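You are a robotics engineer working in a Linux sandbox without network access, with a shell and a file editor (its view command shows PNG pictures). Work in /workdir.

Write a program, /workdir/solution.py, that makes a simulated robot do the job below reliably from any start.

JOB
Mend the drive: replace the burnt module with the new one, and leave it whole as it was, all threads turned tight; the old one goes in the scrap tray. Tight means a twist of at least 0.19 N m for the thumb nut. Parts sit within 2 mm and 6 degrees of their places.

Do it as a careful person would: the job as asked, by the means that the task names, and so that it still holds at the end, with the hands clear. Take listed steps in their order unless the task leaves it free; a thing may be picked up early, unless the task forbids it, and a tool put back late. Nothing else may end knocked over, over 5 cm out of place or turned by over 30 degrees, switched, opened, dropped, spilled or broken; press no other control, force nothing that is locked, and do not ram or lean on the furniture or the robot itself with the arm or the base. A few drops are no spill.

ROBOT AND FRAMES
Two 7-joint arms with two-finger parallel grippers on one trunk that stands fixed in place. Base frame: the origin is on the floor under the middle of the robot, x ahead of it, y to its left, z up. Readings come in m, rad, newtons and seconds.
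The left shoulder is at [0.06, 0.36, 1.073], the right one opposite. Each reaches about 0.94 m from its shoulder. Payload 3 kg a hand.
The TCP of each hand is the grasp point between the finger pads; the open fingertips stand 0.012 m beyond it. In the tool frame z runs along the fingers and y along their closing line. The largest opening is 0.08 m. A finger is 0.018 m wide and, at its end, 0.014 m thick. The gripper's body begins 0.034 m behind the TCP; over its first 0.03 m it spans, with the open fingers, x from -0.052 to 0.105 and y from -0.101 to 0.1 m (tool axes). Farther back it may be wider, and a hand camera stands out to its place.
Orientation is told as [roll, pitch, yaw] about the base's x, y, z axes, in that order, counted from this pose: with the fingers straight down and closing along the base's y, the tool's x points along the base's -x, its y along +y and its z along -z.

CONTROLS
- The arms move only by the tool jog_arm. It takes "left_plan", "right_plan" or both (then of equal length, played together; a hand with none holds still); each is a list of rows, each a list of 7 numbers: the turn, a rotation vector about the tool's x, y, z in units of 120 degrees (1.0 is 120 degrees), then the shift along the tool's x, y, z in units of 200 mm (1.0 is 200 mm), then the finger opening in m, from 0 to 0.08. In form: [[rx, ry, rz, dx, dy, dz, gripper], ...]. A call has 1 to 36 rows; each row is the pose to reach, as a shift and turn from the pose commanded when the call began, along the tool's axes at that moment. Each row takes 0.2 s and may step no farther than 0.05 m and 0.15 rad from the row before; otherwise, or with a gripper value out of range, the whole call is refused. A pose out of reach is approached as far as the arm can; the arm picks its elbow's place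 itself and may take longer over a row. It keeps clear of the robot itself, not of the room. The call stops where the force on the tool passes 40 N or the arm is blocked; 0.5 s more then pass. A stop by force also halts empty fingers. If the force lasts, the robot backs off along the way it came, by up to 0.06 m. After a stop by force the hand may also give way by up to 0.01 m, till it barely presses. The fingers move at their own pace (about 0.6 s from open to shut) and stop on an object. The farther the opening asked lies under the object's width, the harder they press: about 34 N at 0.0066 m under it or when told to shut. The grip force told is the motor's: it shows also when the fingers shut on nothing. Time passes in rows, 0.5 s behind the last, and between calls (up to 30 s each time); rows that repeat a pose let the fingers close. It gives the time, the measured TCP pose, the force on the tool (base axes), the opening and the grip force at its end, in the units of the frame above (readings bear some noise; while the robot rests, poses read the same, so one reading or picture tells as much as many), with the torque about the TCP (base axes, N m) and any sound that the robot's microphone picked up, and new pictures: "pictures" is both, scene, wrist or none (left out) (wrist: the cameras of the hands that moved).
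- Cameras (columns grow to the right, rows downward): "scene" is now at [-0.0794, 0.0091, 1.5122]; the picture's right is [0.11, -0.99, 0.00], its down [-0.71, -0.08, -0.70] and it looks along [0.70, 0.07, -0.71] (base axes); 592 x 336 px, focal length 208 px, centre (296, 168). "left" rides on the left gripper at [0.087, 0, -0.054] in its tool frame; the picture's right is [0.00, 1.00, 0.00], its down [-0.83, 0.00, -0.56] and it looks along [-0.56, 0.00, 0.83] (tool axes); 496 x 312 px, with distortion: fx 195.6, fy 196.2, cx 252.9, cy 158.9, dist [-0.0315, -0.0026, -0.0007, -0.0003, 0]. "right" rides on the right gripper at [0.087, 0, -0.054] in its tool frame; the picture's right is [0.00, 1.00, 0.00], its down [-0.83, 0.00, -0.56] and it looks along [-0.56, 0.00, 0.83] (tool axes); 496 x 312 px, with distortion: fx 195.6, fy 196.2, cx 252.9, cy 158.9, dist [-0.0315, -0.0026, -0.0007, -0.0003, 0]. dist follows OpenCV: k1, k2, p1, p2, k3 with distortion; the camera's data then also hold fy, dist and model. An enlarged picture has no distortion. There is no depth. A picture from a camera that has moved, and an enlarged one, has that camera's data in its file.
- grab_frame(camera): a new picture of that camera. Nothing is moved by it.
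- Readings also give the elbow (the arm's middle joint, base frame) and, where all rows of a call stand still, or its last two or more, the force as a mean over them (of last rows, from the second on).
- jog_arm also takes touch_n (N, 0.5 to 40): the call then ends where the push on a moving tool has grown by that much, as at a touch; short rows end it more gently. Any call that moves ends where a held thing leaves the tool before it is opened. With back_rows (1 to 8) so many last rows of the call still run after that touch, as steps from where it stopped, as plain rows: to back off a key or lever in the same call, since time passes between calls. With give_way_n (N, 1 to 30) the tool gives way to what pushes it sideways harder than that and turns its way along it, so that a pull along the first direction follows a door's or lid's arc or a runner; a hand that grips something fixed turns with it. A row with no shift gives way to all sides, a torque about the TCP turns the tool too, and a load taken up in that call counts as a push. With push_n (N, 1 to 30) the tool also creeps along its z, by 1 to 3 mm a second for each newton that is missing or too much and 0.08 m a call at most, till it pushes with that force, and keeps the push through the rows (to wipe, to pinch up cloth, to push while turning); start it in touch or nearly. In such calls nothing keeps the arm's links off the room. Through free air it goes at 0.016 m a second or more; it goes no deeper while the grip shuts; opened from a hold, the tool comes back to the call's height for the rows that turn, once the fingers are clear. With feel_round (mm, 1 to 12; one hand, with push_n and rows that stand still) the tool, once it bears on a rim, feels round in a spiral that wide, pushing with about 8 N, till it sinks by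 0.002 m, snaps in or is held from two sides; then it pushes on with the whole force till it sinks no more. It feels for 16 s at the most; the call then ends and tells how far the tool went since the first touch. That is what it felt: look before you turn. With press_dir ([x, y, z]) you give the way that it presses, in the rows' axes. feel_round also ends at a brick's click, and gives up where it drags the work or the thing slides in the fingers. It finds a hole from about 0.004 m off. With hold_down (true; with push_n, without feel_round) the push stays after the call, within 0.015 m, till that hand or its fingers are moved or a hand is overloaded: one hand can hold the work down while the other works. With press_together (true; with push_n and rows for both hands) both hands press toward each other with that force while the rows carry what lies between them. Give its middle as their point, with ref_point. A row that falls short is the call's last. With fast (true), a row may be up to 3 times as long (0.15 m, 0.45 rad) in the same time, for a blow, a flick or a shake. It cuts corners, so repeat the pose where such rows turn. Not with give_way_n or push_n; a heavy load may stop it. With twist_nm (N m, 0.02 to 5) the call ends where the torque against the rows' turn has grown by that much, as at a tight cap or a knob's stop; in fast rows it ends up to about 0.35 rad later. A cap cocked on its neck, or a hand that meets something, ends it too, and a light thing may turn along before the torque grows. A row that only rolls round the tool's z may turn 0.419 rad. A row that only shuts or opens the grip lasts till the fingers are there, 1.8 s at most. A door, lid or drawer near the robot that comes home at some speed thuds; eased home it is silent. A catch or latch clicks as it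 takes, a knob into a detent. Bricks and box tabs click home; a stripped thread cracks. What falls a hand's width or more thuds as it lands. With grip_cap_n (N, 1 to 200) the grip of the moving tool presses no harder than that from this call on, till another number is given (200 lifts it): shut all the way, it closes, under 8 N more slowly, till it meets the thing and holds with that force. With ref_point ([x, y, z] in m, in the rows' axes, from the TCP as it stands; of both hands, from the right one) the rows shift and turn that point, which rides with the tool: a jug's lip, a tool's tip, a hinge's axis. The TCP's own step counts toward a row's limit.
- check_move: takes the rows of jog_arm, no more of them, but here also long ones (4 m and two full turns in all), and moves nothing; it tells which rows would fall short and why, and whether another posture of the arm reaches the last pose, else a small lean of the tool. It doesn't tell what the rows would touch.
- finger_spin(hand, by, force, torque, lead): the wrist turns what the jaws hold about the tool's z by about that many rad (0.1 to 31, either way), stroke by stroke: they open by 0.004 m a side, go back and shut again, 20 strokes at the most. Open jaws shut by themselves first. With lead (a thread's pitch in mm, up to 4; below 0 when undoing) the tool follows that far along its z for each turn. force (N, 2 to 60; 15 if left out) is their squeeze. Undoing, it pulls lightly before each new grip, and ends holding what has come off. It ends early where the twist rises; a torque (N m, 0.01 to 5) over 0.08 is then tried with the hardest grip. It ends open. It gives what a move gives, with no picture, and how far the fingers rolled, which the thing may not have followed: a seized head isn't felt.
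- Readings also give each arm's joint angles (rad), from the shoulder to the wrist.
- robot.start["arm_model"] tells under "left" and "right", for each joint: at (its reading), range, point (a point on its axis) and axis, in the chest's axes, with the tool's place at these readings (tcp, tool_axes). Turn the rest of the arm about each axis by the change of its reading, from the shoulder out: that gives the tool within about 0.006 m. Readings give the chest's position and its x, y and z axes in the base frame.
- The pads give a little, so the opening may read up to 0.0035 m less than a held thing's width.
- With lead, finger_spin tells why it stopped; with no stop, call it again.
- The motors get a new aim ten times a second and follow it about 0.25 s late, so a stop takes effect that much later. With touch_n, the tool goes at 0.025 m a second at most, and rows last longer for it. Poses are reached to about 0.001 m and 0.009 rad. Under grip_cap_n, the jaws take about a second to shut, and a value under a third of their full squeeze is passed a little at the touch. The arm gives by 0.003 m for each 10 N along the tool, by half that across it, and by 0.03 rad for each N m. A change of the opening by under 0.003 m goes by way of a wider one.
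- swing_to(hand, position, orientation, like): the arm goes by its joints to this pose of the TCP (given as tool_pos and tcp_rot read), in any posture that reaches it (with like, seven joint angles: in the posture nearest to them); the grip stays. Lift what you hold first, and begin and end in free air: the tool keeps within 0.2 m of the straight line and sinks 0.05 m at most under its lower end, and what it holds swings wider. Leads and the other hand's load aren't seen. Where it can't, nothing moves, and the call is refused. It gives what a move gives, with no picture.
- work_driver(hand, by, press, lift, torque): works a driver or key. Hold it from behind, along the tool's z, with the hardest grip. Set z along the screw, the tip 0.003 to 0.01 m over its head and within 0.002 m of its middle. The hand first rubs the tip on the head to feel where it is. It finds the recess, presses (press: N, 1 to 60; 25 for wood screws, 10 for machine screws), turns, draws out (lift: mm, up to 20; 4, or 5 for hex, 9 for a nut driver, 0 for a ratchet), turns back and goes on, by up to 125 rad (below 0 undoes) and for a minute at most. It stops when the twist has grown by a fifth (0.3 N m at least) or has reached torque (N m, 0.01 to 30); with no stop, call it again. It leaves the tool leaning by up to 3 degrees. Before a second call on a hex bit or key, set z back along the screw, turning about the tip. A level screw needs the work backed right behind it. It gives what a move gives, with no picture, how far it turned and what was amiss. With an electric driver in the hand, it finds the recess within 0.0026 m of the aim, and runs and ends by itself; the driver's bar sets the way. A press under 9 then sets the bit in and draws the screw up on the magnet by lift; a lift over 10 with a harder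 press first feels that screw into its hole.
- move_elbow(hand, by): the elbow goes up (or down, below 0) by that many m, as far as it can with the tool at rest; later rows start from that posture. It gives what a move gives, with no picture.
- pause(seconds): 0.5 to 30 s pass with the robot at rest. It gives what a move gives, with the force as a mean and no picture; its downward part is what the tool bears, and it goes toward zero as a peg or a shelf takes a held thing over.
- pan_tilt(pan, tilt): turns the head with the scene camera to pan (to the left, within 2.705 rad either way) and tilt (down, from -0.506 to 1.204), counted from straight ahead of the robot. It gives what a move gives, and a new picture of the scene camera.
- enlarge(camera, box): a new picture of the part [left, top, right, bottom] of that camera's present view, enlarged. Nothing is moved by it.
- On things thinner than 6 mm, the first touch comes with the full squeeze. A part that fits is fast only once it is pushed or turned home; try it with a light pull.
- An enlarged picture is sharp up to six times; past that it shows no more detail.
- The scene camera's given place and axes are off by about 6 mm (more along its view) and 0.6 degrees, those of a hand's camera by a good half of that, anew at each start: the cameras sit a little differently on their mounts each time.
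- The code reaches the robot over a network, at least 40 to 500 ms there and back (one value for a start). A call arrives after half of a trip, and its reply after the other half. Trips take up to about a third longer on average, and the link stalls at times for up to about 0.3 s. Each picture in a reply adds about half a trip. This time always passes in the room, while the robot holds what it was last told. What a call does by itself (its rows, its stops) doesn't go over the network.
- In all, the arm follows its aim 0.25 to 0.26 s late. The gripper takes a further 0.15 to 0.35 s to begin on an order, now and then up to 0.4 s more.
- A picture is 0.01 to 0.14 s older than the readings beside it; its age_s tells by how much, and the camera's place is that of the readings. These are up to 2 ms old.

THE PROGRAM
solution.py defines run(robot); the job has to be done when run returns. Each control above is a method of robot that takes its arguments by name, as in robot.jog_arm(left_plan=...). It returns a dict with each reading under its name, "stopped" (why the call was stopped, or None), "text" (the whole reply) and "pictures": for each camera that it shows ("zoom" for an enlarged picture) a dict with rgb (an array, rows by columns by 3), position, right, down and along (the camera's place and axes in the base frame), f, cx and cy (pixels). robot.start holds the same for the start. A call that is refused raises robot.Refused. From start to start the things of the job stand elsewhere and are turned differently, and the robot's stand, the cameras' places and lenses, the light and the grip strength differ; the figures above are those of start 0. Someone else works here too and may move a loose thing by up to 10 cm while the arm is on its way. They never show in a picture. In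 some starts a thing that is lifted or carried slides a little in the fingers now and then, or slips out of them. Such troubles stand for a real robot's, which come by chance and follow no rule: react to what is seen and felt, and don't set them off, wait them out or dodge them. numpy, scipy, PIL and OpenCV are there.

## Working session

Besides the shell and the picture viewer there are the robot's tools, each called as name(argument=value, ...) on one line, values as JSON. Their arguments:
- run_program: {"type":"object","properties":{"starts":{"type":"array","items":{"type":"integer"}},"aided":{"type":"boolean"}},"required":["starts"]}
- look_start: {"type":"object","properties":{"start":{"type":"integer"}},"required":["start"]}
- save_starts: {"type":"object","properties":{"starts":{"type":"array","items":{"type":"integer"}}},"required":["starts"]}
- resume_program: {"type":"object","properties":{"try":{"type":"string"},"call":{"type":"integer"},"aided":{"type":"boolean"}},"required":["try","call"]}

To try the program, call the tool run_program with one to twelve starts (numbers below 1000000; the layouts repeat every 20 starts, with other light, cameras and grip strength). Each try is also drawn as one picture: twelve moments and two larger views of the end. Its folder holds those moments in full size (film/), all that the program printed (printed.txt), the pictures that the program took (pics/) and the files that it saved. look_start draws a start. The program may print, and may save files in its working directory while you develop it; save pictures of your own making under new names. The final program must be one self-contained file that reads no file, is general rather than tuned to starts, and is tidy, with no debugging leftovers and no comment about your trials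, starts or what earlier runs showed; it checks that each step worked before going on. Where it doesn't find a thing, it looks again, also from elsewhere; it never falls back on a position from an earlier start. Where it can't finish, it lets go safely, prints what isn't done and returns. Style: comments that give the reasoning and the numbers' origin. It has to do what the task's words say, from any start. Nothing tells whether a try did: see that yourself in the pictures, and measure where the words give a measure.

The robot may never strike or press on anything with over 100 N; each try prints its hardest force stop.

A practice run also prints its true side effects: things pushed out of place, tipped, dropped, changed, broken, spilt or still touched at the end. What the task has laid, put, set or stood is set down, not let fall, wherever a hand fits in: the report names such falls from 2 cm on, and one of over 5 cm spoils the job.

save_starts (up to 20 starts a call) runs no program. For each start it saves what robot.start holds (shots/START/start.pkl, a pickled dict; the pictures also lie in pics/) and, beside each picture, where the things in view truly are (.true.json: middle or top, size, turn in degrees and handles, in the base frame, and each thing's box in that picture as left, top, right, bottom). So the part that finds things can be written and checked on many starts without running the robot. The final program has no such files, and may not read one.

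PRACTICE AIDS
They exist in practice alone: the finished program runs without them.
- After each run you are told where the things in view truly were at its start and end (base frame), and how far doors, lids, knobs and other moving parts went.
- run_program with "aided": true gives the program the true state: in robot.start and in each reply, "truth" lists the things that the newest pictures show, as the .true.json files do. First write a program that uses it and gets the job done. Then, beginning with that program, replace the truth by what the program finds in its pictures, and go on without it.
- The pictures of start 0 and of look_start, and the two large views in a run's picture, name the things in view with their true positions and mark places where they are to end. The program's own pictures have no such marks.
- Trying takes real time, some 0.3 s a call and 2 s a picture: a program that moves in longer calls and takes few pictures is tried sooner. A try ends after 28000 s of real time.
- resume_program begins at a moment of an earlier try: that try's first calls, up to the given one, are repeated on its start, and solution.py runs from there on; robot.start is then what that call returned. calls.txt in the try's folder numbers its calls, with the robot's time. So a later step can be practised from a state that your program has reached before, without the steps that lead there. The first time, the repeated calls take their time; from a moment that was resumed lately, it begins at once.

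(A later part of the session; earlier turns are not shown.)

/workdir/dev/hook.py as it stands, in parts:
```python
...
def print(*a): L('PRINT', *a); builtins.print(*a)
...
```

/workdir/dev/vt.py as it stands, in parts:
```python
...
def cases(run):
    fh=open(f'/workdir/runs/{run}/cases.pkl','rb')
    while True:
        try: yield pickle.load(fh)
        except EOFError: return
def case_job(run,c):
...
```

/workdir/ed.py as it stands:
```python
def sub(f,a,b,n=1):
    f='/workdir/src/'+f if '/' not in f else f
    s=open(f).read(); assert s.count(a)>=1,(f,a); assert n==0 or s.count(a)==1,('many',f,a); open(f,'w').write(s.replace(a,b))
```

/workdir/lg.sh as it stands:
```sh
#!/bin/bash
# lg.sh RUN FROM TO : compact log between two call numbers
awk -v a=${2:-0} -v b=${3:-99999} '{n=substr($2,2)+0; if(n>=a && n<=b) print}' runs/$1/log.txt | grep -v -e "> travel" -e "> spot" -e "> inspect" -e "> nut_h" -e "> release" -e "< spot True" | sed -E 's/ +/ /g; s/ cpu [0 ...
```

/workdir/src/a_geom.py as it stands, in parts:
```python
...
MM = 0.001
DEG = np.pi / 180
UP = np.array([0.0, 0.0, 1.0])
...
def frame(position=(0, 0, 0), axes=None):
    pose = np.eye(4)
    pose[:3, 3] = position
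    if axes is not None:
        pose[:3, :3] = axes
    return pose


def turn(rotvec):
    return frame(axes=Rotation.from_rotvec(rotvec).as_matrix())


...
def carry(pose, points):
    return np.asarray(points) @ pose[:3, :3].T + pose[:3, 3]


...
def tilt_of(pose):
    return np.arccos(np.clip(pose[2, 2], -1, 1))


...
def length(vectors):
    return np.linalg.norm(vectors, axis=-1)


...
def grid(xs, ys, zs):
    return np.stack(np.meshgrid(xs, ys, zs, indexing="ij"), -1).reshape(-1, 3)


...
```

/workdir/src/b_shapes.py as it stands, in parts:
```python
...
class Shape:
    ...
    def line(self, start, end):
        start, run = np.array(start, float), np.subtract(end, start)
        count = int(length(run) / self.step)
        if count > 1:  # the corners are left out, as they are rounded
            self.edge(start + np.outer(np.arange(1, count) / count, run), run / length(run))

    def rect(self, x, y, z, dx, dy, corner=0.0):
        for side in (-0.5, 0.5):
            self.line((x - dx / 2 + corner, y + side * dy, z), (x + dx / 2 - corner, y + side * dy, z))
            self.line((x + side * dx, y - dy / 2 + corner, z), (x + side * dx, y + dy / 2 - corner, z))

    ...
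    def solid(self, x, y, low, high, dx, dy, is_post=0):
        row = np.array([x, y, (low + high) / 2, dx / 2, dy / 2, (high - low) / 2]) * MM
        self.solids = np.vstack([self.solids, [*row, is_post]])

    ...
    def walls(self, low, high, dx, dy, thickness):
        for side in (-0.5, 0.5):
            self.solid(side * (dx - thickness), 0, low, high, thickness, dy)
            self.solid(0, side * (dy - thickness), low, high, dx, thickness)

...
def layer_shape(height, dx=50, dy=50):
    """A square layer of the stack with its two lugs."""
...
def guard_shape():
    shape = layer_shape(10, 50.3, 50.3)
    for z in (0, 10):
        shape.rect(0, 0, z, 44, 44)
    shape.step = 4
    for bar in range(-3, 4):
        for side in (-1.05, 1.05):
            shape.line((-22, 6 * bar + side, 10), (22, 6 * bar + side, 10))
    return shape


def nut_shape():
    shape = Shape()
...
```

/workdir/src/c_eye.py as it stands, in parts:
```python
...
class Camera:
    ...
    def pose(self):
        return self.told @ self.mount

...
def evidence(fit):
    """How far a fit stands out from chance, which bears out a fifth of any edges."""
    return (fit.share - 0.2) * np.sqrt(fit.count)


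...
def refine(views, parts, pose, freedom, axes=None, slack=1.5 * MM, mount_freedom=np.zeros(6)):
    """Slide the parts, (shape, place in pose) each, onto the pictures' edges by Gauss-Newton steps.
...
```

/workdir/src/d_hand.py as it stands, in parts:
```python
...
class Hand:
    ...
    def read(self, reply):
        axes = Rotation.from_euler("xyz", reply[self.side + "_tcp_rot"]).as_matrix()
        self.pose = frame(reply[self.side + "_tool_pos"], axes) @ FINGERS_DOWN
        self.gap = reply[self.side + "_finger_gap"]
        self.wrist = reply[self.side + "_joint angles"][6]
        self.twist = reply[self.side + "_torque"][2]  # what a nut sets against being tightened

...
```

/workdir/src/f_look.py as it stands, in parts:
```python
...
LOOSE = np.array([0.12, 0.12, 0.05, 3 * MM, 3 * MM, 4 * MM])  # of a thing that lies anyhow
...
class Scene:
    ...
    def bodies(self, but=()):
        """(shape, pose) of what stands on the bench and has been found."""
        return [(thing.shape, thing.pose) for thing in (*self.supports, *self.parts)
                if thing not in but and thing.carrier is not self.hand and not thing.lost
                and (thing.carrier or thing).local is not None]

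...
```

```bash
cd /workdir; grep -n -e TROUBLE -e INJECT -e "> fit" -e "> seek" -e "< loose" -e "< confirm" -e "> check_seated" runs/042_start14/log.txt | sed -E 's/ +/ /g' | cut -c1-170
```

```text
297: 358.0 #153 > fit new module
343: 395.3 #180 > check_seated new module
352: 397.5 #182 > fit heat sink
375: 418.0 #194 INJECT drop heat sink (762.5 165.2 848.2 y-125.1 t0.6)
378: 421.1 #196 !! TROUBLE the heat sink slipped out of the fingers
383: 424.0 #198 > fit heat sink
385: 424.0 #198 > seek heat sink
410: 463.9 #207 < confirm True (841.1 69.6 763.9 y-120.0 t179.7) ERR [ 0.2 0.6 -0.1] y-0.0 tilt 180
412: 463.9 #207 < loose (818.0 82.9 757.3 y-30.0 t160.0) lean 20 w 50.0 rest 1.20 cpu 3.7
430: 514.1 #217 INJECT drop heat sink (770.7 45.5 804.4 y175.1 t160.2)
433: 517.2 #219 !! TROUBLE the heat sink slipped out of the fingers
438: 520.2 #221 > fit heat sink
440: 520.2 #221 > seek heat sink
465: 561.1 #230 < confirm False (770.5 45.7 816.7 y175.2 t160.2) ERR [-60.2 -11.2 53.4] y16.2 tilt 180
474: 596.6 #236 < confirm False (770.5 45.7 816.7 y175.2 t160.2) ERR [-60.2 -11.2 53.4] y16.2 tilt 180
483: 622.8 #242 < confirm False (770.5 45.7 816.7 y175.2 t160.2) ERR [-60.2 -11.2 53.4] y16.2 tilt 180
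508: 674.8 #251 < confirm True (831.0 60.7 764.1 y159.3 t179.5) ERR [ 0.1 -0.4 0.1] y0.3 tilt 180
510: 674.8 #251 < loose (828.5 61.6 757.6 y-20.7 t160.0) lean 20 w 50.0 rest 2.00 cpu 1.4
536: 725.4 #265 > seek heat sink
561: 762.9 #275 < confirm True (550.3 -80.0 763.9 y159.2 t179.8) ERR [ 0.2 0. -0.1] y0.2 tilt 180
563: 762.9 #275 < loose (541.3 -103.5 758.1 y-110.8 t140.0) lean -40 w 50.0 rest 1.00 cpu 4.8
593: 818.9 #292 > seek heat sink
617: 854.1 #301 < confirm True (544.0 -69.9 764.7 y-174.8 t90.4) ERR [-0.1 0.1 -0.4] y-18.8 tilt 90
619: 854.1 #301 < loose (549.7 -82.9 791.5 y114.1 t150.0) lean 30 w 50.0 rest 0.10 cpu 6.8
684: 948.2 #339 > check_seated heat sink
694: 951.4 #342 > fit fan
695: 951.4 #342 INJECT move fan 0.037 (638.8 229.8 740.0 y-160.5 t0.0)
744: 990.9 #369 > check_seated fan
753: 992.3 #371 > fit finger guard
783:1013.5 #385 INJECT drop finger guard (765.3 197.8 841.4 y-125.1 t0.4)
786:1016.7 #387 !! TROUBLE the finger guard slipped out of the fingers
791:1019.8 #389 > fit finger guard
793:1019.8 #389 > seek finger guard
810:1044.8 #398 < confirm True (765.1 198.2 823.0 y-125.0 t179.8) ERR [ 0.1 0.2 -0. ] y0.0 tilt 0
812:1044.8 #398 < loose (742.1 214.2 820.8 y-35.0 t150.0) lean 30 w 50.0 rest 1.00 cpu 4.2
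836:1097.9 #410 > seek finger guard
855:1126.9 #419 < confirm True (568.5 135.9 765.1 y-84.2 t90.0) ERR [-0.7 0. 0.1] y85.8 tilt 90
857:1126.9 #419 < loose (570.0 126.9 790.2 y-80.3 t130.0) lean -50 w 50.0 rest 0.20 cpu 7.0
874:1174.5 #428 INJECT drop finger guard (565.5 127.0 790.0 y-148.5 t51.2)
877:1177.5 #430 !! TROUBLE the finger guard slipped out of the fingers
882:1180.5 #432 > fit finger guard
884:1180.5 #432 > seek finger guard
903:1209.0 #441 < confirm True (582.8 107.8 757.3 y36.6 t161.3) ERR [-0.1 0.1 -0.4] y-0.4 tilt 19
905:1209.0 #441 < loose (567.8 128.0 764.1 y-53.5 t150.0) lean 30 w 50.0 rest 1.00 cpu 3.7
931:1265.6 #455 > seek finger guard
949:1293.0 #464 < confirm True (574.1 52.2 750.1 y21.7 t179.8) ERR [0.1 0.3 0.1] y-0.3 tilt 180
951:1293.0 #464 < loose (574.1 52.2 755.1 y-158.3 t179.9) lean 0 w 50.0 rest 2.00 cpu 1.2
974:1334.8 #476 !! TROUBLE something is in the way under the finger guard
985:1339.2 #479 !! TROUBLE something is in the way under the finger guard
996:1343.8 #482 !! TROUBLE something is in the way under the finger guard
1007:1348.7 #485 !! TROUBLE something is in the way under the finger guard
1018:1353.1 #488 !! TROUBLE something is in the way under the finger guard
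1032:1363.2 #493 > fit finger guard
1034:1363.2 #493 > seek finger guard
1051:1386.9 #502 < confirm True (549.8 -80.5 750.3 y21.9 t179.8) ERR [-0.2 0.5 0.3] y-0.1 tilt 180
1053:1386.9 #502 < loose (549.8 -80.5 755.3 y-158.1 t180.0) lean 0 w 50.0 rest 2.00 cpu 1.4
1078:1429.3 #515 > seek finger guard
1095:1452.2 #524 < confirm True (550.2 -80.0 750.1 y21.8 t179.7) ERR [ 0.2 -0. 0.1] y-0.2 tilt 180
1097:1452.2 #524 < loose (550.2 -80.0 755.1 y21.8 t179.9) lean 0 w 50.0 rest 2.00 cpu 1.2
1121:1494.1 #536 > seek finger guard
1138:1517.2 #545 < confirm True (549.3 -79.6 750.2 y22.0 t179.7) ERR [0.3 0.4 0.2] y-0.0 tilt 180
1140:1517.2 #545 < loose (551.8 -78.6 756.7 y-158.0 t160.0) lean 20 w 50.0 rest 2.00 cpu 2.0
1168:1565.1 #561 > seek finger guard
1185:1590.1 #570 < confirm True (549.2 -80.1 750.2 y22.0 t179.8) ERR [ 0.2 -0.1 0.2] y-0.0 tilt 180
1187:1590.1 #570 < loose (546.1 -81.4 756.5 y-158.0 t155.0) lean -25 w 50.0 rest 2.00 cpu 2.1
1215:1641.8 #586 > seek finger guard
1233:1666.9 #596 < confirm True (549.4 -80.7 750.2 y66.9 t179.8) ERR [-0.6 0.3 0.2] y-0.1 tilt 180
1235:1666.9 #596 < loose (529.0 -72.0 756.3 y156.9 t130.0) lean -50 w 50.0 rest 1.00 cpu 1.5
1262:1724.4 #611 !! TROUBLE the finger guard can't be stood up
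```

```bash
cd /workdir; ./lg.sh 042_start14 383 412 | cut -c1-150 | grep -v "jog n1 rz.*g[3-9]"; ./lg.sh 042_start14 468 480 | cut -c1-150
```

```text
1010.4 #383 match m146_383_finger_guard 0.75 n469 e11.8 (766.7 198.5 848.4 y-125.1 t0.3) ERR [-0.3 0.5 0.4] y-0.1 tilt 0
1010.4 #383 < held True finger guard tool off grip [-0.9 -0.5 0.2] [-0.1 0.5 -0.] ERR [-0.3 0.5 0.4] y-0.1 tilt 0
1010.4 #384 match m147_384_drive 0.69 n760 e13.5 (765.1 198.3 740.0 y-125.1 t0.0) ERR [0.1 0.3 0.] y-0.1 tilt 0
1013.5 #385 jog n1 rz-0.00 d [0.7 0.8 7.3] g0.0 -> [766.3 198.2 854.7] j7 1.09 gap 48.9 F [0.2, -0.2, 0.5] Tz -0.04 
1013.5 #385 INJECT drop finger guard (765.3 197.8 841.4 y-125.1 t0.4)
1016.7 #387 jog n4 rz-0.00 d [0.1 0.1 -12.] g52.9 -> [764.8 198.3 866.2] j7 1.09 gap 53.2 F [-0.1, -0.3, -0.1] Tz 0.02 
1016.7 #387 !! TROUBLE the finger guard slipped out of the fingers
1016.7 #387 PRINT Trying again, as the finger guard slipped out of the fingers.
1016.7 #387 > recover
1019.8 #389 jog n4 rz-0.00 d [0.3 0.3 -30.] g35.0 -> [765.1 198.1 897.2] j7 1.10 gap 34.9 F [0.1, 0.3, 0.7] Tz -0.02 
1019.8 #389 > fit finger guard
1019.8 #389 > pick finger guard
1019.8 #389 > seek finger guard
1023.8 #390 jog n16 rz1.74 d [-3.9 30.9 -42.6] g35.0 -> [744.1 219.7 939.6] j7 -0.54 gap 34.9 F [-0.1, -0.2, 0.0] Tz 0.01 
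1023.8 #391 match m148_391_drive 0.56 n990 e11.4 (765.2 198.1 740.0 y-125.1 t0.0) ERR [0.2 0.1 0.] y-0.1 tilt 0
1023.8 #391 match m149_391_finger_guard 0.79 n478 e13.0 (764.8 198.6 813.0 y55.0 t0.0) ERR [-0.2 0.6 0.] y0.0 tilt 0
1023.8 #392 match m150_392_finger_guard 0.79 n505 e13.2 (765.0 198.4 813.0 y-125.0 t0.0) ERR [-0. 0.4 -0.] y0.0 tilt 0
1023.8 #392 match m151_392_finger_guard 0.79 n499 e13.2 (765.0 198.4 813.0 y55.0 t0.0) ERR [-0. 0.4 0.] y0.0 tilt 0
1023.8 #392 > confirm finger guard
1034.6 #393 jog n17 rz-1.84 d [-30. -0.2 66.4] g80.0 -> [765. 197.3 872.3] j7 1.19 gap 79.9 F [0.0, 0.1, -0.6] Tz 0.03 
1039.7 #395 jog n19 rz2.10 d [-0.9 0.2 -0.8] g80.0 -> [764.5 199.7 874.] j7 -0.73 gap 79.9 F [-0.4, -0.6, 0.0] Tz -0.01 
1044.8 #397 jog n19 rz2.10 d [-1.4 -0.2 1.1] g80.0 -> [765.1 197.7 872.] j7 -2.67 gap 79.9 F [0.4, -0.1, -0.4] Tz 0.0 
1044.8 #398 match m152_398_finger_guard 0.61 n1070 e13.3 (765.1 198.2 823.0 y-125.0 t179.8) ERR [0.1 0.2 -0.] y0.0 tilt 0
1044.8 #398 < confirm True (765.1 198.2 823.0 y-125.0 t179.8) ERR [0.1 0.2 -0.] y0.0 tilt 0
1044.8 #398 > loose_grip finger guard
1044.8 #398 < loose (742.1 214.2 820.8 y-35.0 t150.0) lean 30 w 50.0 rest 1.00
1044.8 #398 > take finger guard
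1077.2 #399 jog n25 rz-2.45 d [-22.7 -16.7 19.7] g64.0 -> [742.2 214.2 853.1] j7 -0.81 gap 63.7 F [0.0, -0.2, 1.2] Tz 0.01 
1078.5 #400 jog n2 rz-0.00 d [5.5 -0. 9.5] g64.0 -> [741.7 214.1 842.4] j7 -0.81 gap 63.7 F [0.0, -0.5, -1.0] Tz 0.03 
1080.5 #401 jog n6 rz0.00 d [10.5 0.2 18.8] g64.0 {'touch_n': 10} -> [742.7 214.1 819.9] j7 -0.82 gap 63.7 F [0.1, -0.5, 0.2] Tz 0.01 
1083.4 #403 jog n1 rz0.00 d [0. 0. 0.] g0.0 -> [742.6 214.2 820.8] j7 -0.83 gap 49.3 F [-0.7, -0.6, -0.1] Tz -0.04 
1083.4 #403 > lift
1085.8 #404 jog n8 rz-0.00 d [-18.9 0.2 -32.7] g0.0 {'touch_n': 8} -> [742.5 214.5 859.7] j7 -0.80 gap 49.3 F [0.0, 0.3, -0.2] Tz 0.02 
1085.8 #405 match m153_405_finger_guard 0.80 n154 e7.5 (763.8 199.1 862.3 y-125.3 t179.8) ERR [-1.1 0.1 0.3] y-0.3 tilt 0
1085.8 #405 < held True finger guard tool off grip [-0. 26.8 11.] [110.4 110.4 -29.4] ERR [-1.1 0.1 0.3] y-0.3 tilt 0
1085.8 #405 > park
1091.2 #406 jog n18 rz0.84 d [102.1 -170.4 -2.7] g0.0 -> [571.4 126.8 808.9] j7 -0.51 gap 49.3 F [0.9, 0.2, 0.2] Tz -0.01 
1091.2 #407 match m154_407_finger_guard 0.79 n139 e7.0 (572.0 124.5 781.6 y-76.7 t90.0) ERR [0.2 -0.6 0.6] y-86.7 tilt 90
1091.2 #407 < held True finger guard tool off grip [-0.2 27.3 11.] [110.4 110.3 -29.3] ERR [0.2 -0.6 0.6] y-86.7 tilt 90
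1091.2 #407 > set_down
1095.0 #408 jog n11 rz0.01 d [-17.3 -1. 10.8] g0.0 {'touch_n': 5} -> [570.1 128. 792.9] j7 -0.51 gap 49.3 F [-0.4, 0.5, 0.7] Tz 0.04 TOUCH11ged by as 
1097.9 #410 jog n4 rz0.00 d [25.9 -0.1 -15.1] g60.3 -> [569.9 126.9 822.8] j7 -0.53 gap 60.5 F [0.3, -0.8, -0.1] Tz 0.02 
1097.9 #410 > seek finger guard
1101.0 #411 jog n11 rz-0.37 d [114.5 -11.8 -36.1] g60.3 -> [555.4 153.1 940.8] j7 -0.59 gap 60.5 F [-0.3, -0.7, 0.3] Tz 0.02 
1101.0 #412 match m155_412_drive 0.47 n1010 e8.7 (765.6 198.1 740.0 y-125.2 t0.0) ERR [0.6 0.1 0.] y-0.2 tilt 0
1101.0 #412 match m156_412_finger_guard 0.47 n236 e4.1 (568.5 136.2 765.2 y10.0 t90.0) ERR [-0.6 0.3 0.2] y-0.0 tilt 90
1101.0 #412 match m157_412_finger_guard 0.00 n115 e-2.1 (646.4 188.2 784.0 y-104.8 t90.0) ERR [75.2 52.3 19.] y65.2 tilt 90
1323.5 #468 jog n1 rz-0.00 d [-1.5 -0.3 -0.1] g64.0 -> [573. 52.7 768.8] j7 -2.01 gap 63.7 F [-0.4, 0.2, -1.0] Tz -0.02 
1325.2 #469 jog n4 rz-0.00 d [0.8 0.9 13.7] g64.0 {'touch_n': 10} -> [575. 50.8 755.5] j7 -2.00 gap 63.7 F [0.0, -0.3, 0.7] Tz -0.01 
1326.2 #470 jog n1 rz-0.00 d [-0.3 -1.7 0.4] g64.0 -> [574. 52.7 755.4] j7 -2.00 gap 63.7 F [0.5, 0.6, 0.2] Tz -0.03 
1328.1 #471 jog n1 rz0.00 d [0. 0. 0.] g0.0 -> [574.1 53. 754.5] j7 -2.00 gap 49.0 F [-0.4, 0.2, 0.1] Tz 0.0 
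1328.1 #471 > lift
1329.8 #472 jog n4 rz0.00 d [-0.1 -0.1 -17.] g0.0 {'touch_n': 8} -> [573.2 53.4 772.4] j7 -2.03 gap 49.0 F [0.1, -0.6, 0.0] Tz -0.02 
1329.8 #473 match m178_473_finger_guard 0.78 n334 e10.5 (572.7 52.9 768.2 y21.7 t179.7) ERR [-0.3 -0.1 0.2] y-0.3 tilt 180
1329.8 #473 < held True finger guard tool off grip [-0.4 -0.5 17.5] [1.000e-01 1.799e+02 0.000e+00] ERR [-0.3 -0.1 0.2] y-0.3 tilt 180
1329.8 #473 > park
1332.6 #474 jog n5 rz0.00 d [20.5 -31.8 0.3] g0.0 -> [580.3 89.9 771.3] j7 -2.08 gap 49.0 F [0.6, -0.5, 0.2] Tz 0.0 
1332.6 #475 match m179_475_finger_guard 0.78 n325 e10.5 (579.7 89.8 766.9 y21.6 t179.7) ERR [-0.3 -0.2 -0.1] y-0.4 tilt 180
1332.6 #475 < held True finger guard tool off grip [-0.4 -0.4 17.5] [1.000e-01 1.799e+02 0.000e+00] ERR [-0.3 -0.2 -0.1] y-0.4 tilt 180
1332.6 #475 > set_down
1334.8 #476 jog n11 rz0.00 d [0.3 -0. 20.9] g0.0 {'touch_n': 5} -> [580.4 90. 769.2] j7 -2.08 gap 49.0 F [0.5, 0.2, 0.4] Tz 0.0 TOUCH3ged by as much 
1334.8 #476 !! TROUBLE something is in the way under the finger guard
1334.8 #476 PRINT Trying again, as something is in the way under the finger guard.
1334.8 #476 > recover
1334.8 #476 > park
1337.0 #477 jog n6 rz0.00 d [35.1 -62. -2.7] g0.0 -> [591.8 162.6 772.1] j7 -2.20 gap 49.0 F [0.3, -0.4, -0.9] Tz -0.03 
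1337.0 #478 match m180_478_finger_guard 0.78 n322 e10.4 (591.3 161.8 767.9 y21.7 t179.8) ERR [0.3 -0.2 -0.1] y-0.3 tilt 180
1337.0 #478 < held True finger guard tool off grip [-0.3 -0.5 17.4] [1.000e-01 1.798e+02 1.000e-01] ERR [0.3 -0.2 -0.1] y-0.3 tilt 180
1337.0 #478 > set_down
1339.2 #479 jog n11 rz0.00 d [-1.8 1.2 21.9] g0.0 {'touch_n': 5} -> [591.4 161.5 769.1] j7 -2.19 gap 49.0 F [0.1, 0.1, 0.3] Tz -0.02 TOUCH3ged by as m
1339.2 #479 !! TROUBLE something is in the way under the finger guard
1339.2 #479 PRINT Trying again, as something is in the way under the finger guard.
1339.2 #479 > recover
1339.2 #479 > park
1341.4 #480 jog n5 rz0.00 d [18.8 -23.8 -2.8] g0.0 -> [598.4 190.5 771.9] j7 -2.25 gap 49.0 F [0.4, 0.0, -0.9] Tz -0.02 
```

```bash
cd /workdir; ls runs/042_start14 | grep -E "m152|m17[0-9]|m16[0-9]" | tr '\n' ' '; cat dev/vt.py | head -60; python - <<'E'
import cv2,glob,numpy as np
a=[cv2.imread(glob.glob('/workdir/runs/042_start14/m*_%d_finger*'%n)[-1]) for n in (398,441,464)]
a=[cv2.resize(x,(1488,312)) for x in a]
cv2.imwrite('/workdir/v/g.png',np.vstack(a))
E
```

```text
m152_398_finger_guard.jpg m161_419_finger_guard.jpg m162_427_finger_guard.jpg m163_434_drive.jpg m164_434_finger_guard.jpg m166_435_finger_guard.jpg m167_435_finger_guard.jpg m169_441_finger_guard.jpg m170_450_finger_guard.jpg m171_452_finger_guard.jpg m172_457_drive.jpg m173_457_finger_guard.jpg m176_458_finger_guard.jpg m177_464_finger_guard.jpg m178_473_finger_guard.jpg m179_475_finger_guard.jpg import pickle,numpy as np,cv2,glob,time,sys,json
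exec(''.join(open(f).read() for f in sorted(glob.glob('/workdir/src/*.py'))))
def load(f): return pickle.load(open(f,'rb'))
def tpose(T,name,i=0):
    t=[t for t in T if t['name']==name and 'centre' in t][i]
    return standing((t['centre'][0],t['centre'][1],t['foot_top_z'][0]),np.radians(t['yaw']))
def draw(view,bodies,sc=2):
    im=cv2.resize(np.uint8(np.clip(view.rgb*255,0,255))[:,:,::-1],None,fx=sc,fy=sc,interpolation=cv2.INTER_CUBIC)
    P,T,_=view.edges(bodies)
    if len(P)<2: return im
    o,f=view.nearest_edges(P,view.normals(P,T),0.3*MM)
    for (u,v),w in zip((view.project(P)+0.5)*sc-0.5,f):
        cv2.circle(im,(int(u*16),int(v*16)),14 if sc>1 else 8,(0,255,0) if w>0.4 else (255,0,255),-1,cv2.LINE_AA,4)
    return im
def sheet(ims,cols,out='/workdir/v/a.png'):
    h=max(i.shape[0] for i in ims); w=max(i.shape[1] for i in ims)
    ims=[cv2.copyMakeBorder(i,0,h-i.shape[0],0,w-i.shape[1],0) for i in ims]
    ims=ims+[ims[0]*0]*(-len(ims)%cols)
    cv2.imwrite(out,np.vstack([np.hstack(ims[i:i+cols]) for i in range(0,len(ims),cols)]))
def whole():
    return [(drive_shape(),frame()),(module_shape(),frame((0,0,.020))),(sink_shape(),frame((0,0,.034))),(fan_shape(),frame((0,0,.058))),(guard_shape(),frame((0,0,.073))),(nut_shape(),frame((.036,0,.083))),(nut_shape(),frame((-.036,0,.083)))]
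class Fake: pass
def pic(run,n):
    calls=[int(l.split()[0]) for l in open(f'/workdir/runs/{run}/calls.txt') if 'enlarge' in l or 'grab_frame' in l]
    fs=[f for f in sorted(glob.glob(f'/workdir/runs/{run}/pics/*.json'),key=lambda f:int(f.split('/')[-1].split('_')[0])) if '/000_' not in f]
    f=fs[calls.index(n)-len(calls)]; p=json.load(open(f)); p['rgb']=cv2.imread(f[:-4]+'png')[:,:,::-1]; return p
def things_of(job): return [job.drive,job.tray,job.plate,*job.parts]
def set_things(job,L):
    for t,(c,local,lost) in zip(things_of(job),L): t.carrier,t.local,t.lost=None if c is None else job.hand if c=='hand' else things_of(job)[c],local,lost
def restore(run,n):
    s=load(f'/workdir/runs/{run}/state_{n}.pkl'); r=Fake(); r.start=load('/workdir/shots/0/start.pkl'); job=Job(r); job.lens=s['lens']
    job.mount,job.balance,job.offsets=s['mount'],s['balance'],s['offsets']; mean=np.mean(job.offsets,0); job.offset=frame(mean[:3,3],Rotation.from_matrix(mean[:3,:3]).as_matrix())
    job.bench.mat,job.bench.top,job.bench.strangers=s['mat'],s['top'],s['strangers']; set_things(job,s['things']); return job
def P(pose): return '(%.1f %.1f %.1f y%.1f t%.1f)'%(*(pose[:3,3]*1e3),yaw_of(pose)/DEG,tilt_of(pose)/DEG)
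def cases(run):
    fh=open(f'/workdir/runs/{run}/cases.pkl','rb')
    while True:
        try: yield pickle.load(fh)
        except EOFError: return
def case_job(run,c):
    r=Fake(); r.start=load('/workdir/shots/0/start.pkl'); job=Job(r); set_things(job,c['things']); job.hand.pose=c['hand']; job.balance=c['balance']
    views=[]
    for call,meta,mount,nh,hp,sol in c['views']:
        p=pic(run,call); v=View(dict(meta,rgb=p['rgb']),mount,c['balance'])
        if nh:
            s=Shape(); s.solids=sol; v.hand=[(s,hp)]
            if nh>1: v.hand.append((job.held.shape,job.held.pose))
        views.append(v)
    return job,views,things_of(job)[c['thing']]
```

View /workdir/v/g.png

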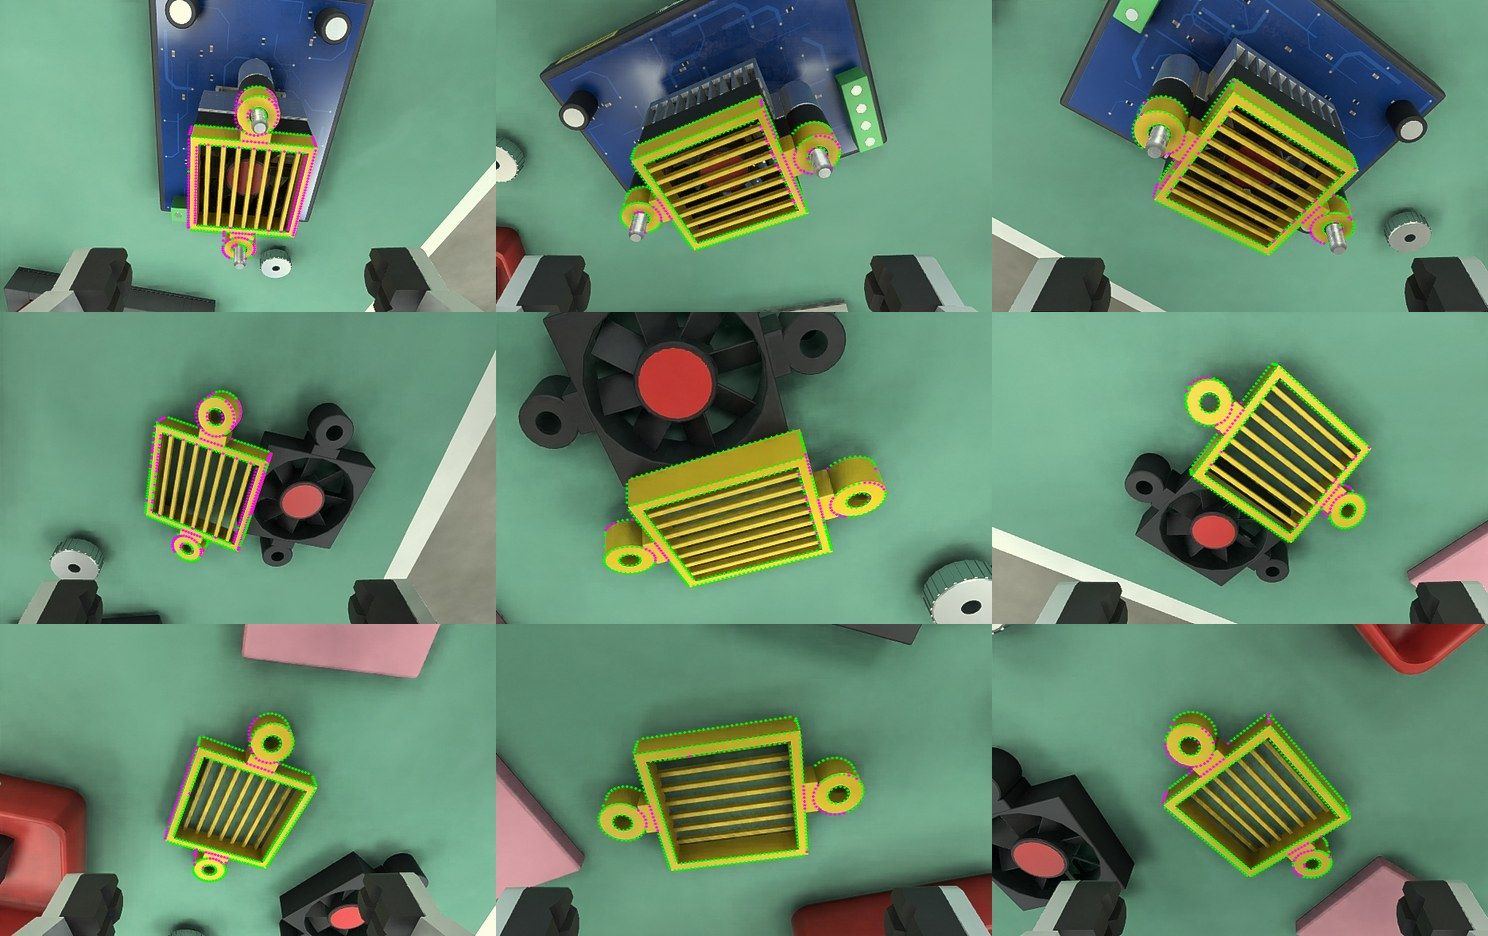

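```bash
cd /workdir; cat > dev/t36.py <<'E'
exec(open('/workdir/dev/vt.py').read())
names=sys.argv[1].split(',')
for run in sorted(sum((glob.glob('/workdir/runs/%s_*'%r) for r in sys.argv[2:]),[])):
    run=run.split('/')[-1]
    try: cs=[c for c in cases(run) if len(c['views'])==3 and c['truth'] and any(n in c['name'] for n in names) and c['fit'][0]>0.4]
    except Exception as e: continue
    for c in cs:
        job,views,t=case_job(run,c); pose=c['fit'][2]
        if length(carry(pose,UP*t.size[2]/2)-c['truth']['centre'])>0.004: continue
        for v in views: v.others=job.bodies(but=[t])
        twin=pose@frame(UP*t.size[2])@turn((np.pi,0,0))
        fs=[refine(views,[(t.shape,frame())],p,LOOSE,slack=0.8*MM) for p in (pose,twin)]
        tt=c['truth']['tilt']
        print(run,c['name'],'true',tt,'|',' | '.join('t%.0f %.2f n%d e%.1f'%(tilt_of(f.pose)/DEG,f.share,f.count,evidence(f)) for f in fs),'WRONG' if abs(tilt_of(max(fs,key=evidence).pose)/DEG-tt)>30 else '', 'waswrong' if abs(tilt_of(pose)/DEG-tt)>30 else '')
E
python dev/t36.py guard,fan,sink 042 038 037 036 2>&1 | cut -c1-200
```

```text
036_start11 m077_231_fan true 0 | t0 0.77 n1189 e19.8 | t180 0.77 n1078 e18.6  
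036_start9 m060_142_heat_sink true 0 | t1 0.52 n1268 e11.4 | t179 0.45 n776 e6.9  
038_start35 m097_229_heat_sink true 0 | t2 0.48 n1331 e10.2 | t178 0.44 n853 e7.1  
038_start35 m117_301_finger_guard true 0 | t0 0.76 n1516 e21.9 | t180 0.74 n1094 e18.0  
038_start39 m074_240_heat_sink true 166 | t167 0.55 n863 e10.2 | t13 0.35 n1329 e5.3  
038_start39 m087_261_heat_sink true 90 | t90 0.47 n843 e7.9 | t89 0.36 n847 e4.7  
038_start39 m110_345_finger_guard true 0 | t0 0.70 n1530 e19.6 | t180 0.72 n1112 e17.2  
042_start1 m071_199_heat_sink true 0 | t1 0.51 n1263 e11.1 | t179 0.47 n782 e7.5  
042_start1 m086_235_fan true 0 | t0 0.65 n1209 e15.6 | t180 0.64 n1088 e14.6  
042_start1 m098_283_finger_guard true 0 | t0 0.75 n1516 e21.4 | t180 0.77 n1096 e18.8  
042_start14 m069_207_heat_sink true 180 | t180 0.58 n835 e10.9 | t0 0.36 n1323 e5.8  
042_start14 m098_251_heat_sink true 180 | t180 0.56 n846 e10.4 | t0 0.35 n1349 e5.6  
042_start14 m112_275_heat_sink true 180 | t180 0.45 n862 e7.2 | t0 0.28 n1357 e3.1  
042_start14 m126_301_heat_sink true 90 | t90 0.56 n850 e10.4 | t90 0.42 n837 e6.4  
042_start14 m152_398_finger_guard true 0 | t180 0.61 n1070 e13.3 | t0 0.55 n1469 e13.2 WRONG waswrong
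042_start14 m161_419_finger_guard true 90 | t90 0.48 n1057 e9.1 | t90 0.47 n986 e8.5  
042_start14 m169_441_finger_guard true 19 | t161 0.66 n1070 e14.9 | t19 0.58 n1457 e14.3 WRONG waswrong
042_start14 m177_464_finger_guard true 180 | t180 0.69 n1115 e16.2 | t0 0.58 n1515 e14.8  
042_start14 m189_502_finger_guard true 180 | t180 0.69 n1114 e16.3 | t0 0.61 n1513 e16.0  
042_start14 m196_524_finger_guard true 180 | t180 0.70 n1097 e16.6 | t0 0.61 n1517 e16.1  
042_start14 m203_545_finger_guard true 180 | t180 0.71 n1112 e17.0 | t0 0.62 n1511 e16.3  
042_start14 m210_570_finger_guard true 180 | t180 0.66 n1102 e15.4 | t0 0.59 n1502 e15.1  
042_start14 m217_596_finger_guard true 180 | t180 0.72 n1121 e17.4 | t0 0.61 n1544 e16.0  
042_start16 m044_107_finger_guard true 0 | t0 0.71 n1532 e19.9 | t180 0.76 n1112 e18.7  
042_start16 m053_129_finger_guard true 0 | t0 0.77 n1513 e22.2 | t180 0.79 n1102 e19.7  
042_start17 m076_228_fan true 0 | t0 0.62 n1221 e14.8 | t180 0.63 n1115 e14.2  
042_start18 m058_168_fan true 19 | t19 0.75 n1152 e18.6 | t161 0.73 n1043 e17.2  
042_start19 m064_223_heat_sink true 0 | t0 0.56 n1270 e12.7 | t179 0.50 n797 e8.6  
042_start19 m117_376_fan true 0 | t0 0.72 n1199 e18.0 | t180 0.71 n1087 e16.8  
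042_start19 m129_428_finger_guard true 0 | t0 0.74 n1519 e21.2 | t180 0.77 n1113 e18.9  
042_start19 m136_452_finger_guard true 180 | t180 0.78 n1100 e19.4 | t0 0.68 n1532 e18.8  
042_start19 m143_478_finger_guard true 180 | t180 0.73 n1124 e17.9 | t0 0.63 n1540 e16.8  
042_start19 m150_503_finger_guard true 90 | t90 0.65 n965 e13.8 | t90 0.63 n1007 e13.7  
042_start2 m044_111_finger_guard true 0 | t0 0.69 n1532 e19.2 | t180 0.74 n1118 e18.1  
042_start2 m094_313_finger_guard true 23 | t23 0.75 n1462 e21.0 | t157 0.82 n1057 e20.2  
042_start3 m076_210_heat_sink true 24 | t24 0.56 n1317 e13.0 | t156 0.49 n837 e8.3  
042_start4 m073_211_heat_sink true 0 | t0 0.51 n1238 e11.0 | t179 0.49 n805 e8.3  
042_start4 m093_246_fan true 0 | t0 0.72 n1190 e18.1 | t180 0.72 n1102 e17.3  
042_start7 m053_129_fan true 180 | t180 0.70 n1121 e16.9 | t0 0.64 n1235 e15.5  
042_start7 m065_154_fan true 180 | t180 0.70 n1116 e16.6 | t0 0.63 n1206 e14.9  
042_start7 m092_202_fan true 90 | t90 0.60 n818 e11.4 | t90 0.59 n819 e11.0  
```

```bash
cd /workdir; PYTHONPATH=. python - <<'E'
from ed import sub
sub('b_shapes.py', """    shape = layer_shape(10, 50.3, 50.3)
    for z in (0, 10):
        shape.rect(0, 0, z, 44, 44)
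    shape.step = 4
    for bar in range(-3, 4):
        for side in (-1.05, 1.05):
            shape.line((-22, 6 * bar + side, 10), (22, 6 * bar + side, 10))
    return shape
""", """    shape = layer_shape(10, 50.3, 50.3)
    shape.solids = shape.solids[1:]  # it is hollow, and only the depth of its bars tells which way up it lies
    shape.walls(0, 10, 50.3, 50.3, 3.1)
    shape.solid(0, 0, 8, 10, 50, 50)
    for z in (0, 10):
        shape.rect(0, 0, z, 44, 44)
    shape.step = 4
    for bar, side, z in grid(range(-3, 4), (-1.05, 1.05), (8, 10)):
        shape.line((-22, 6 * bar + side, z), (22, 6 * bar + side, z))
    return shape
""")
E
python dev/t36.py guard 042 038 2>&1 | cut -c1-200 | awk '{print $1,$2,$4,$6,$7,$9,$11,$12,$14,$15,$16}'
```

```text
038_start35 m117_301_finger_guard 0 t0 0.76 e21.9 t180 0.64 e16.8  
038_start39 m110_345_finger_guard 0 t0 0.70 e19.5 t180 0.62 e16.2  
042_start1 m098_283_finger_guard 0 t0 0.75 e21.3 t180 0.64 e16.9  
042_start14 m152_398_finger_guard 0 t180 0.54 e12.7 t0 0.55 e13.4 waswrong 
042_start14 m161_419_finger_guard 90 t90 0.44 e8.3 t90 0.47 e8.7  
042_start14 m169_441_finger_guard 19 t161 0.58 e14.3 t19 0.58 e14.4 waswrong 
042_start14 m177_464_finger_guard 180 t180 0.66 e17.6 t0 0.58 e14.8  
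042_start14 m189_502_finger_guard 180 t180 0.67 e18.3 t0 0.61 e15.7  
042_start14 m196_524_finger_guard 180 t180 0.69 e18.7 t0 0.62 e16.1  
042_start14 m203_545_finger_guard 180 t180 0.69 e19.1 t0 0.62 e16.4  
042_start14 m210_570_finger_guard 180 t180 0.67 e18.0 t0 0.59 e15.2  
042_start14 m217_596_finger_guard 180 t180 0.69 e19.0 t0 0.61 e15.9  
042_start16 m044_107_finger_guard 0 t0 0.71 e20.0 t180 0.62 e16.4  
042_start16 m053_129_finger_guard 0 t0 0.77 e22.1 t180 0.66 e17.7  
042_start19 m129_428_finger_guard 0 t0 0.75 e21.3 t180 0.63 e16.7  
042_start19 m136_452_finger_guard 180 t180 0.73 e20.6 t0 0.68 e18.9  
042_start19 m143_478_finger_guard 180 t180 0.71 e19.7 t0 0.63 e16.6  
042_start19 m150_503_finger_guard 90 t90 0.62 e13.5 t90 0.62 e13.9  
042_start2 m044_111_finger_guard 0 t0 0.69 e19.2 t180 0.61 e15.9  
042_start2 m094_313_finger_guard 23 t23 0.75 e20.9 t157 0.69 e18.4  
```

```bash
cd /workdir; sed -e 's/        tt=c\[.truth.\]\[.tilt.\]/        tt=c["truth"]["tilt"]; print("   per view",[round(sum(evidence(refine([v],[(t.shape,frame())],f.pose,LOOSE\/5,slack=0.6*MM)) for v in views),1) for f in fs],end=" ")/' dev/t36.py > dev/t37.py; python dev/t37.py guard,fan 042 2>&1 | cut -c1-200 | awk '{print $3,$4,$5,$6,$8,$10,$13,$15,$18,$19,$20}'; grep "< mount" runs/042_*/log.txt | sed -E 's/ +/ /g' | cut -c1-150
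```

```text
[np.float64(33.6), np.float64(32.1)] 042_start1 m086_235_fan 0 t0 e15.6 t180 e14.6  
[np.float64(38.3), np.float64(30.4)] 042_start1 m098_283_finger_guard 0 t0 e21.3 t180 e16.9  
[np.float64(31.3), np.float64(38.5)] 042_start14 m152_398_finger_guard 0 t180 e12.7 t0 e13.4 waswrong 
[np.float64(16.9), np.float64(18.1)] 042_start14 m161_419_finger_guard 90 t90 e8.3 t90 e8.7  
[np.float64(30.9), np.float64(37.5)] 042_start14 m169_441_finger_guard 19 t161 e14.3 t19 e14.4 waswrong 
[np.float64(38.8), np.float64(31.7)] 042_start14 m177_464_finger_guard 180 t180 e17.6 t0 e14.8  
[np.float64(39.0), np.float64(33.5)] 042_start14 m189_502_finger_guard 180 t180 e18.3 t0 e15.7  
[np.float64(38.9), np.float64(33.2)] 042_start14 m196_524_finger_guard 180 t180 e18.7 t0 e16.1  
[np.float64(38.5), np.float64(33.1)] 042_start14 m203_545_finger_guard 180 t180 e19.1 t0 e16.4  
[np.float64(38.8), np.float64(33.3)] 042_start14 m210_570_finger_guard 180 t180 e18.0 t0 e15.2  
[np.float64(38.0), np.float64(31.8)] 042_start14 m217_596_finger_guard 180 t180 e19.0 t0 e15.9  
[np.float64(37.1), np.float64(30.4)] 042_start16 m044_107_finger_guard 0 t0 e20.0 t180 e16.4  
[np.float64(38.7), np.float64(31.6)] 042_start16 m053_129_finger_guard 0 t0 e22.1 t180 e17.7  
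[np.float64(31.1), np.float64(30.4)] 042_start17 m076_228_fan 0 t0 e14.8 t180 e14.2  
[np.float64(35.0), np.float64(32.8)] 042_start18 m058_168_fan 19 t19 e18.6 t161 e17.2  
[np.float64(34.2), np.float64(32.7)] 042_start19 m117_376_fan 0 t0 e18.0 t180 e16.8  
[np.float64(38.4), np.float64(29.6)] 042_start19 m129_428_finger_guard 0 t0 e21.3 t180 e16.7  
[np.float64(37.0), np.float64(33.6)] 042_start19 m136_452_finger_guard 180 t180 e20.6 t0 e18.9  
[np.float64(37.6), np.float64(31.8)] 042_start19 m143_478_finger_guard 180 t180 e19.7 t0 e16.6  
[np.float64(24.1), np.float64(25.6)] 042_start19 m150_503_finger_guard 90 t90 e13.5 t90 e13.9  
[np.float64(38.1), np.float64(30.3)] 042_start2 m044_111_finger_guard 0 t0 e19.2 t180 e15.9  
[np.float64(36.7), np.float64(31.4)] 042_start2 m094_313_finger_guard 23 t23 e20.9 t157 e18.4  
[np.float64(33.3), np.float64(31.4)] 042_start4 m093_246_fan 0 t0 e18.1 t180 e17.3  
[np.float64(31.9), np.float64(29.3)] 042_start7 m053_129_fan 180 t180 e16.9 t0 e15.5  
[np.float64(31.6), np.float64(29.0)] 042_start7 m065_154_fan 180 t180 e16.6 t0 e14.9  
[np.float64(23.2), np.float64(22.4)] 042_start7 m092_202_fan 90 t90 e11.4 t90 e11.0  
runs/042_start1/log.txt: 45.5 #12 < mount [1.2 1.7 1.6] [ 0.19 -0.31 -0.11] (649.1 240.4 740.0 y-162.7 t0.0) ERR [ 0.1 -0.6 0. ] y0.3 tilt 0
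runs/042_start11/log.txt: 41.9 #12 < mount [-3.6 -0.7 -3.9] [ 0.04 -0.02 -0.1 ] (597.4 69.7 740.0 y-162.5 t0.0) ERR [ 0.4 -0.3 0. ] y0.5 tilt 0
runs/042_start14/log.txt: 42.5 #12 < mount [-1.4 4.5 -3.4] [ 0.16 -0.41 0.14] (765.2 197.7 740.0 y-124.8 t0.0) ERR [ 0.2 -0.3 0. ] y0.2 tilt 0
runs/042_start16/log.txt: 48.0 #12 < mount [ 0.1 -3.9 2.6] [-0.28 0.16 0.21] (690.8 109.0 740.0 y-144.6 t0.0) ERR [-0.2 -1. 0. ] y0.4 tilt 0
runs/042_start17/log.txt: 45.8 #12 < mount [ 1.4 0.2 -0.9] [ 0.1 0.13 -0.09] (680.7 118.9 740.0 y-80.4 t0.0) ERR [-0.3 -0.1 0. ] y-0.4 tilt 0
runs/042_start18/log.txt: 50.4 #12 < mount [-1.9 -1.2 2. ] [0.02 0.05 0.07] (680.7 114.7 740.0 y-171.9 t0.0) ERR [-0.3 -0.3 0. ] y0.1 tilt 0
runs/042_start19/log.txt: 45.5 #12 < mount [-0.5 -0.5 -1.3] [-0.15 0.12 -0.01] (774.2 65.2 740.0 y-160.5 t0.0) ERR [ 0.2 -0.8 0. ] y0.5 tilt 0
runs/042_start2/log.txt: 49.7 #12 < mount [ -2.3 1. -11. ] [ 0.05 0.04 -0.19] (659.7 193.4 740.0 y-118.4 t0.0) ERR [-0.3 -0.6 0. ] y0.6 tilt 0
runs/042_start3/log.txt: 44.9 #12 < mount [ 2.5 0.4 -0.9] [ 0.4 -0.11 0.62] (767.9 138.1 740.0 y-128.6 t0.0) ERR [-0.1 0.1 0. ] y0.4 tilt 0
runs/042_start4/log.txt: 46.1 #12 < mount [1.9 1.6 1.3] [-0.13 -0.32 -0.11] (663.4 245.0 740.0 y-129.4 t0.0) ERR [ 0.4 -0. 0. ] y-0.4 tilt 0
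runs/042_start7/log.txt: 45.7 #12 < mount [ 1.7 -1.6 -6.3] [-0.26 0.13 -0.02] (640.4 215.9 740.0 y-133.4 t0.0) ERR [ 0.4 -0.1 0. ] y-0.4 tilt 0
runs/042_start9/log.txt: 48.0 #12 < mount [0.3 0.6 2.4] [ 0.34 0.35 -0.1 ] (703.4 78.6 740.0 y-149.6 t0.0) ERR [ 0.4 -0.4 0. ] y0.4 tilt 0
```

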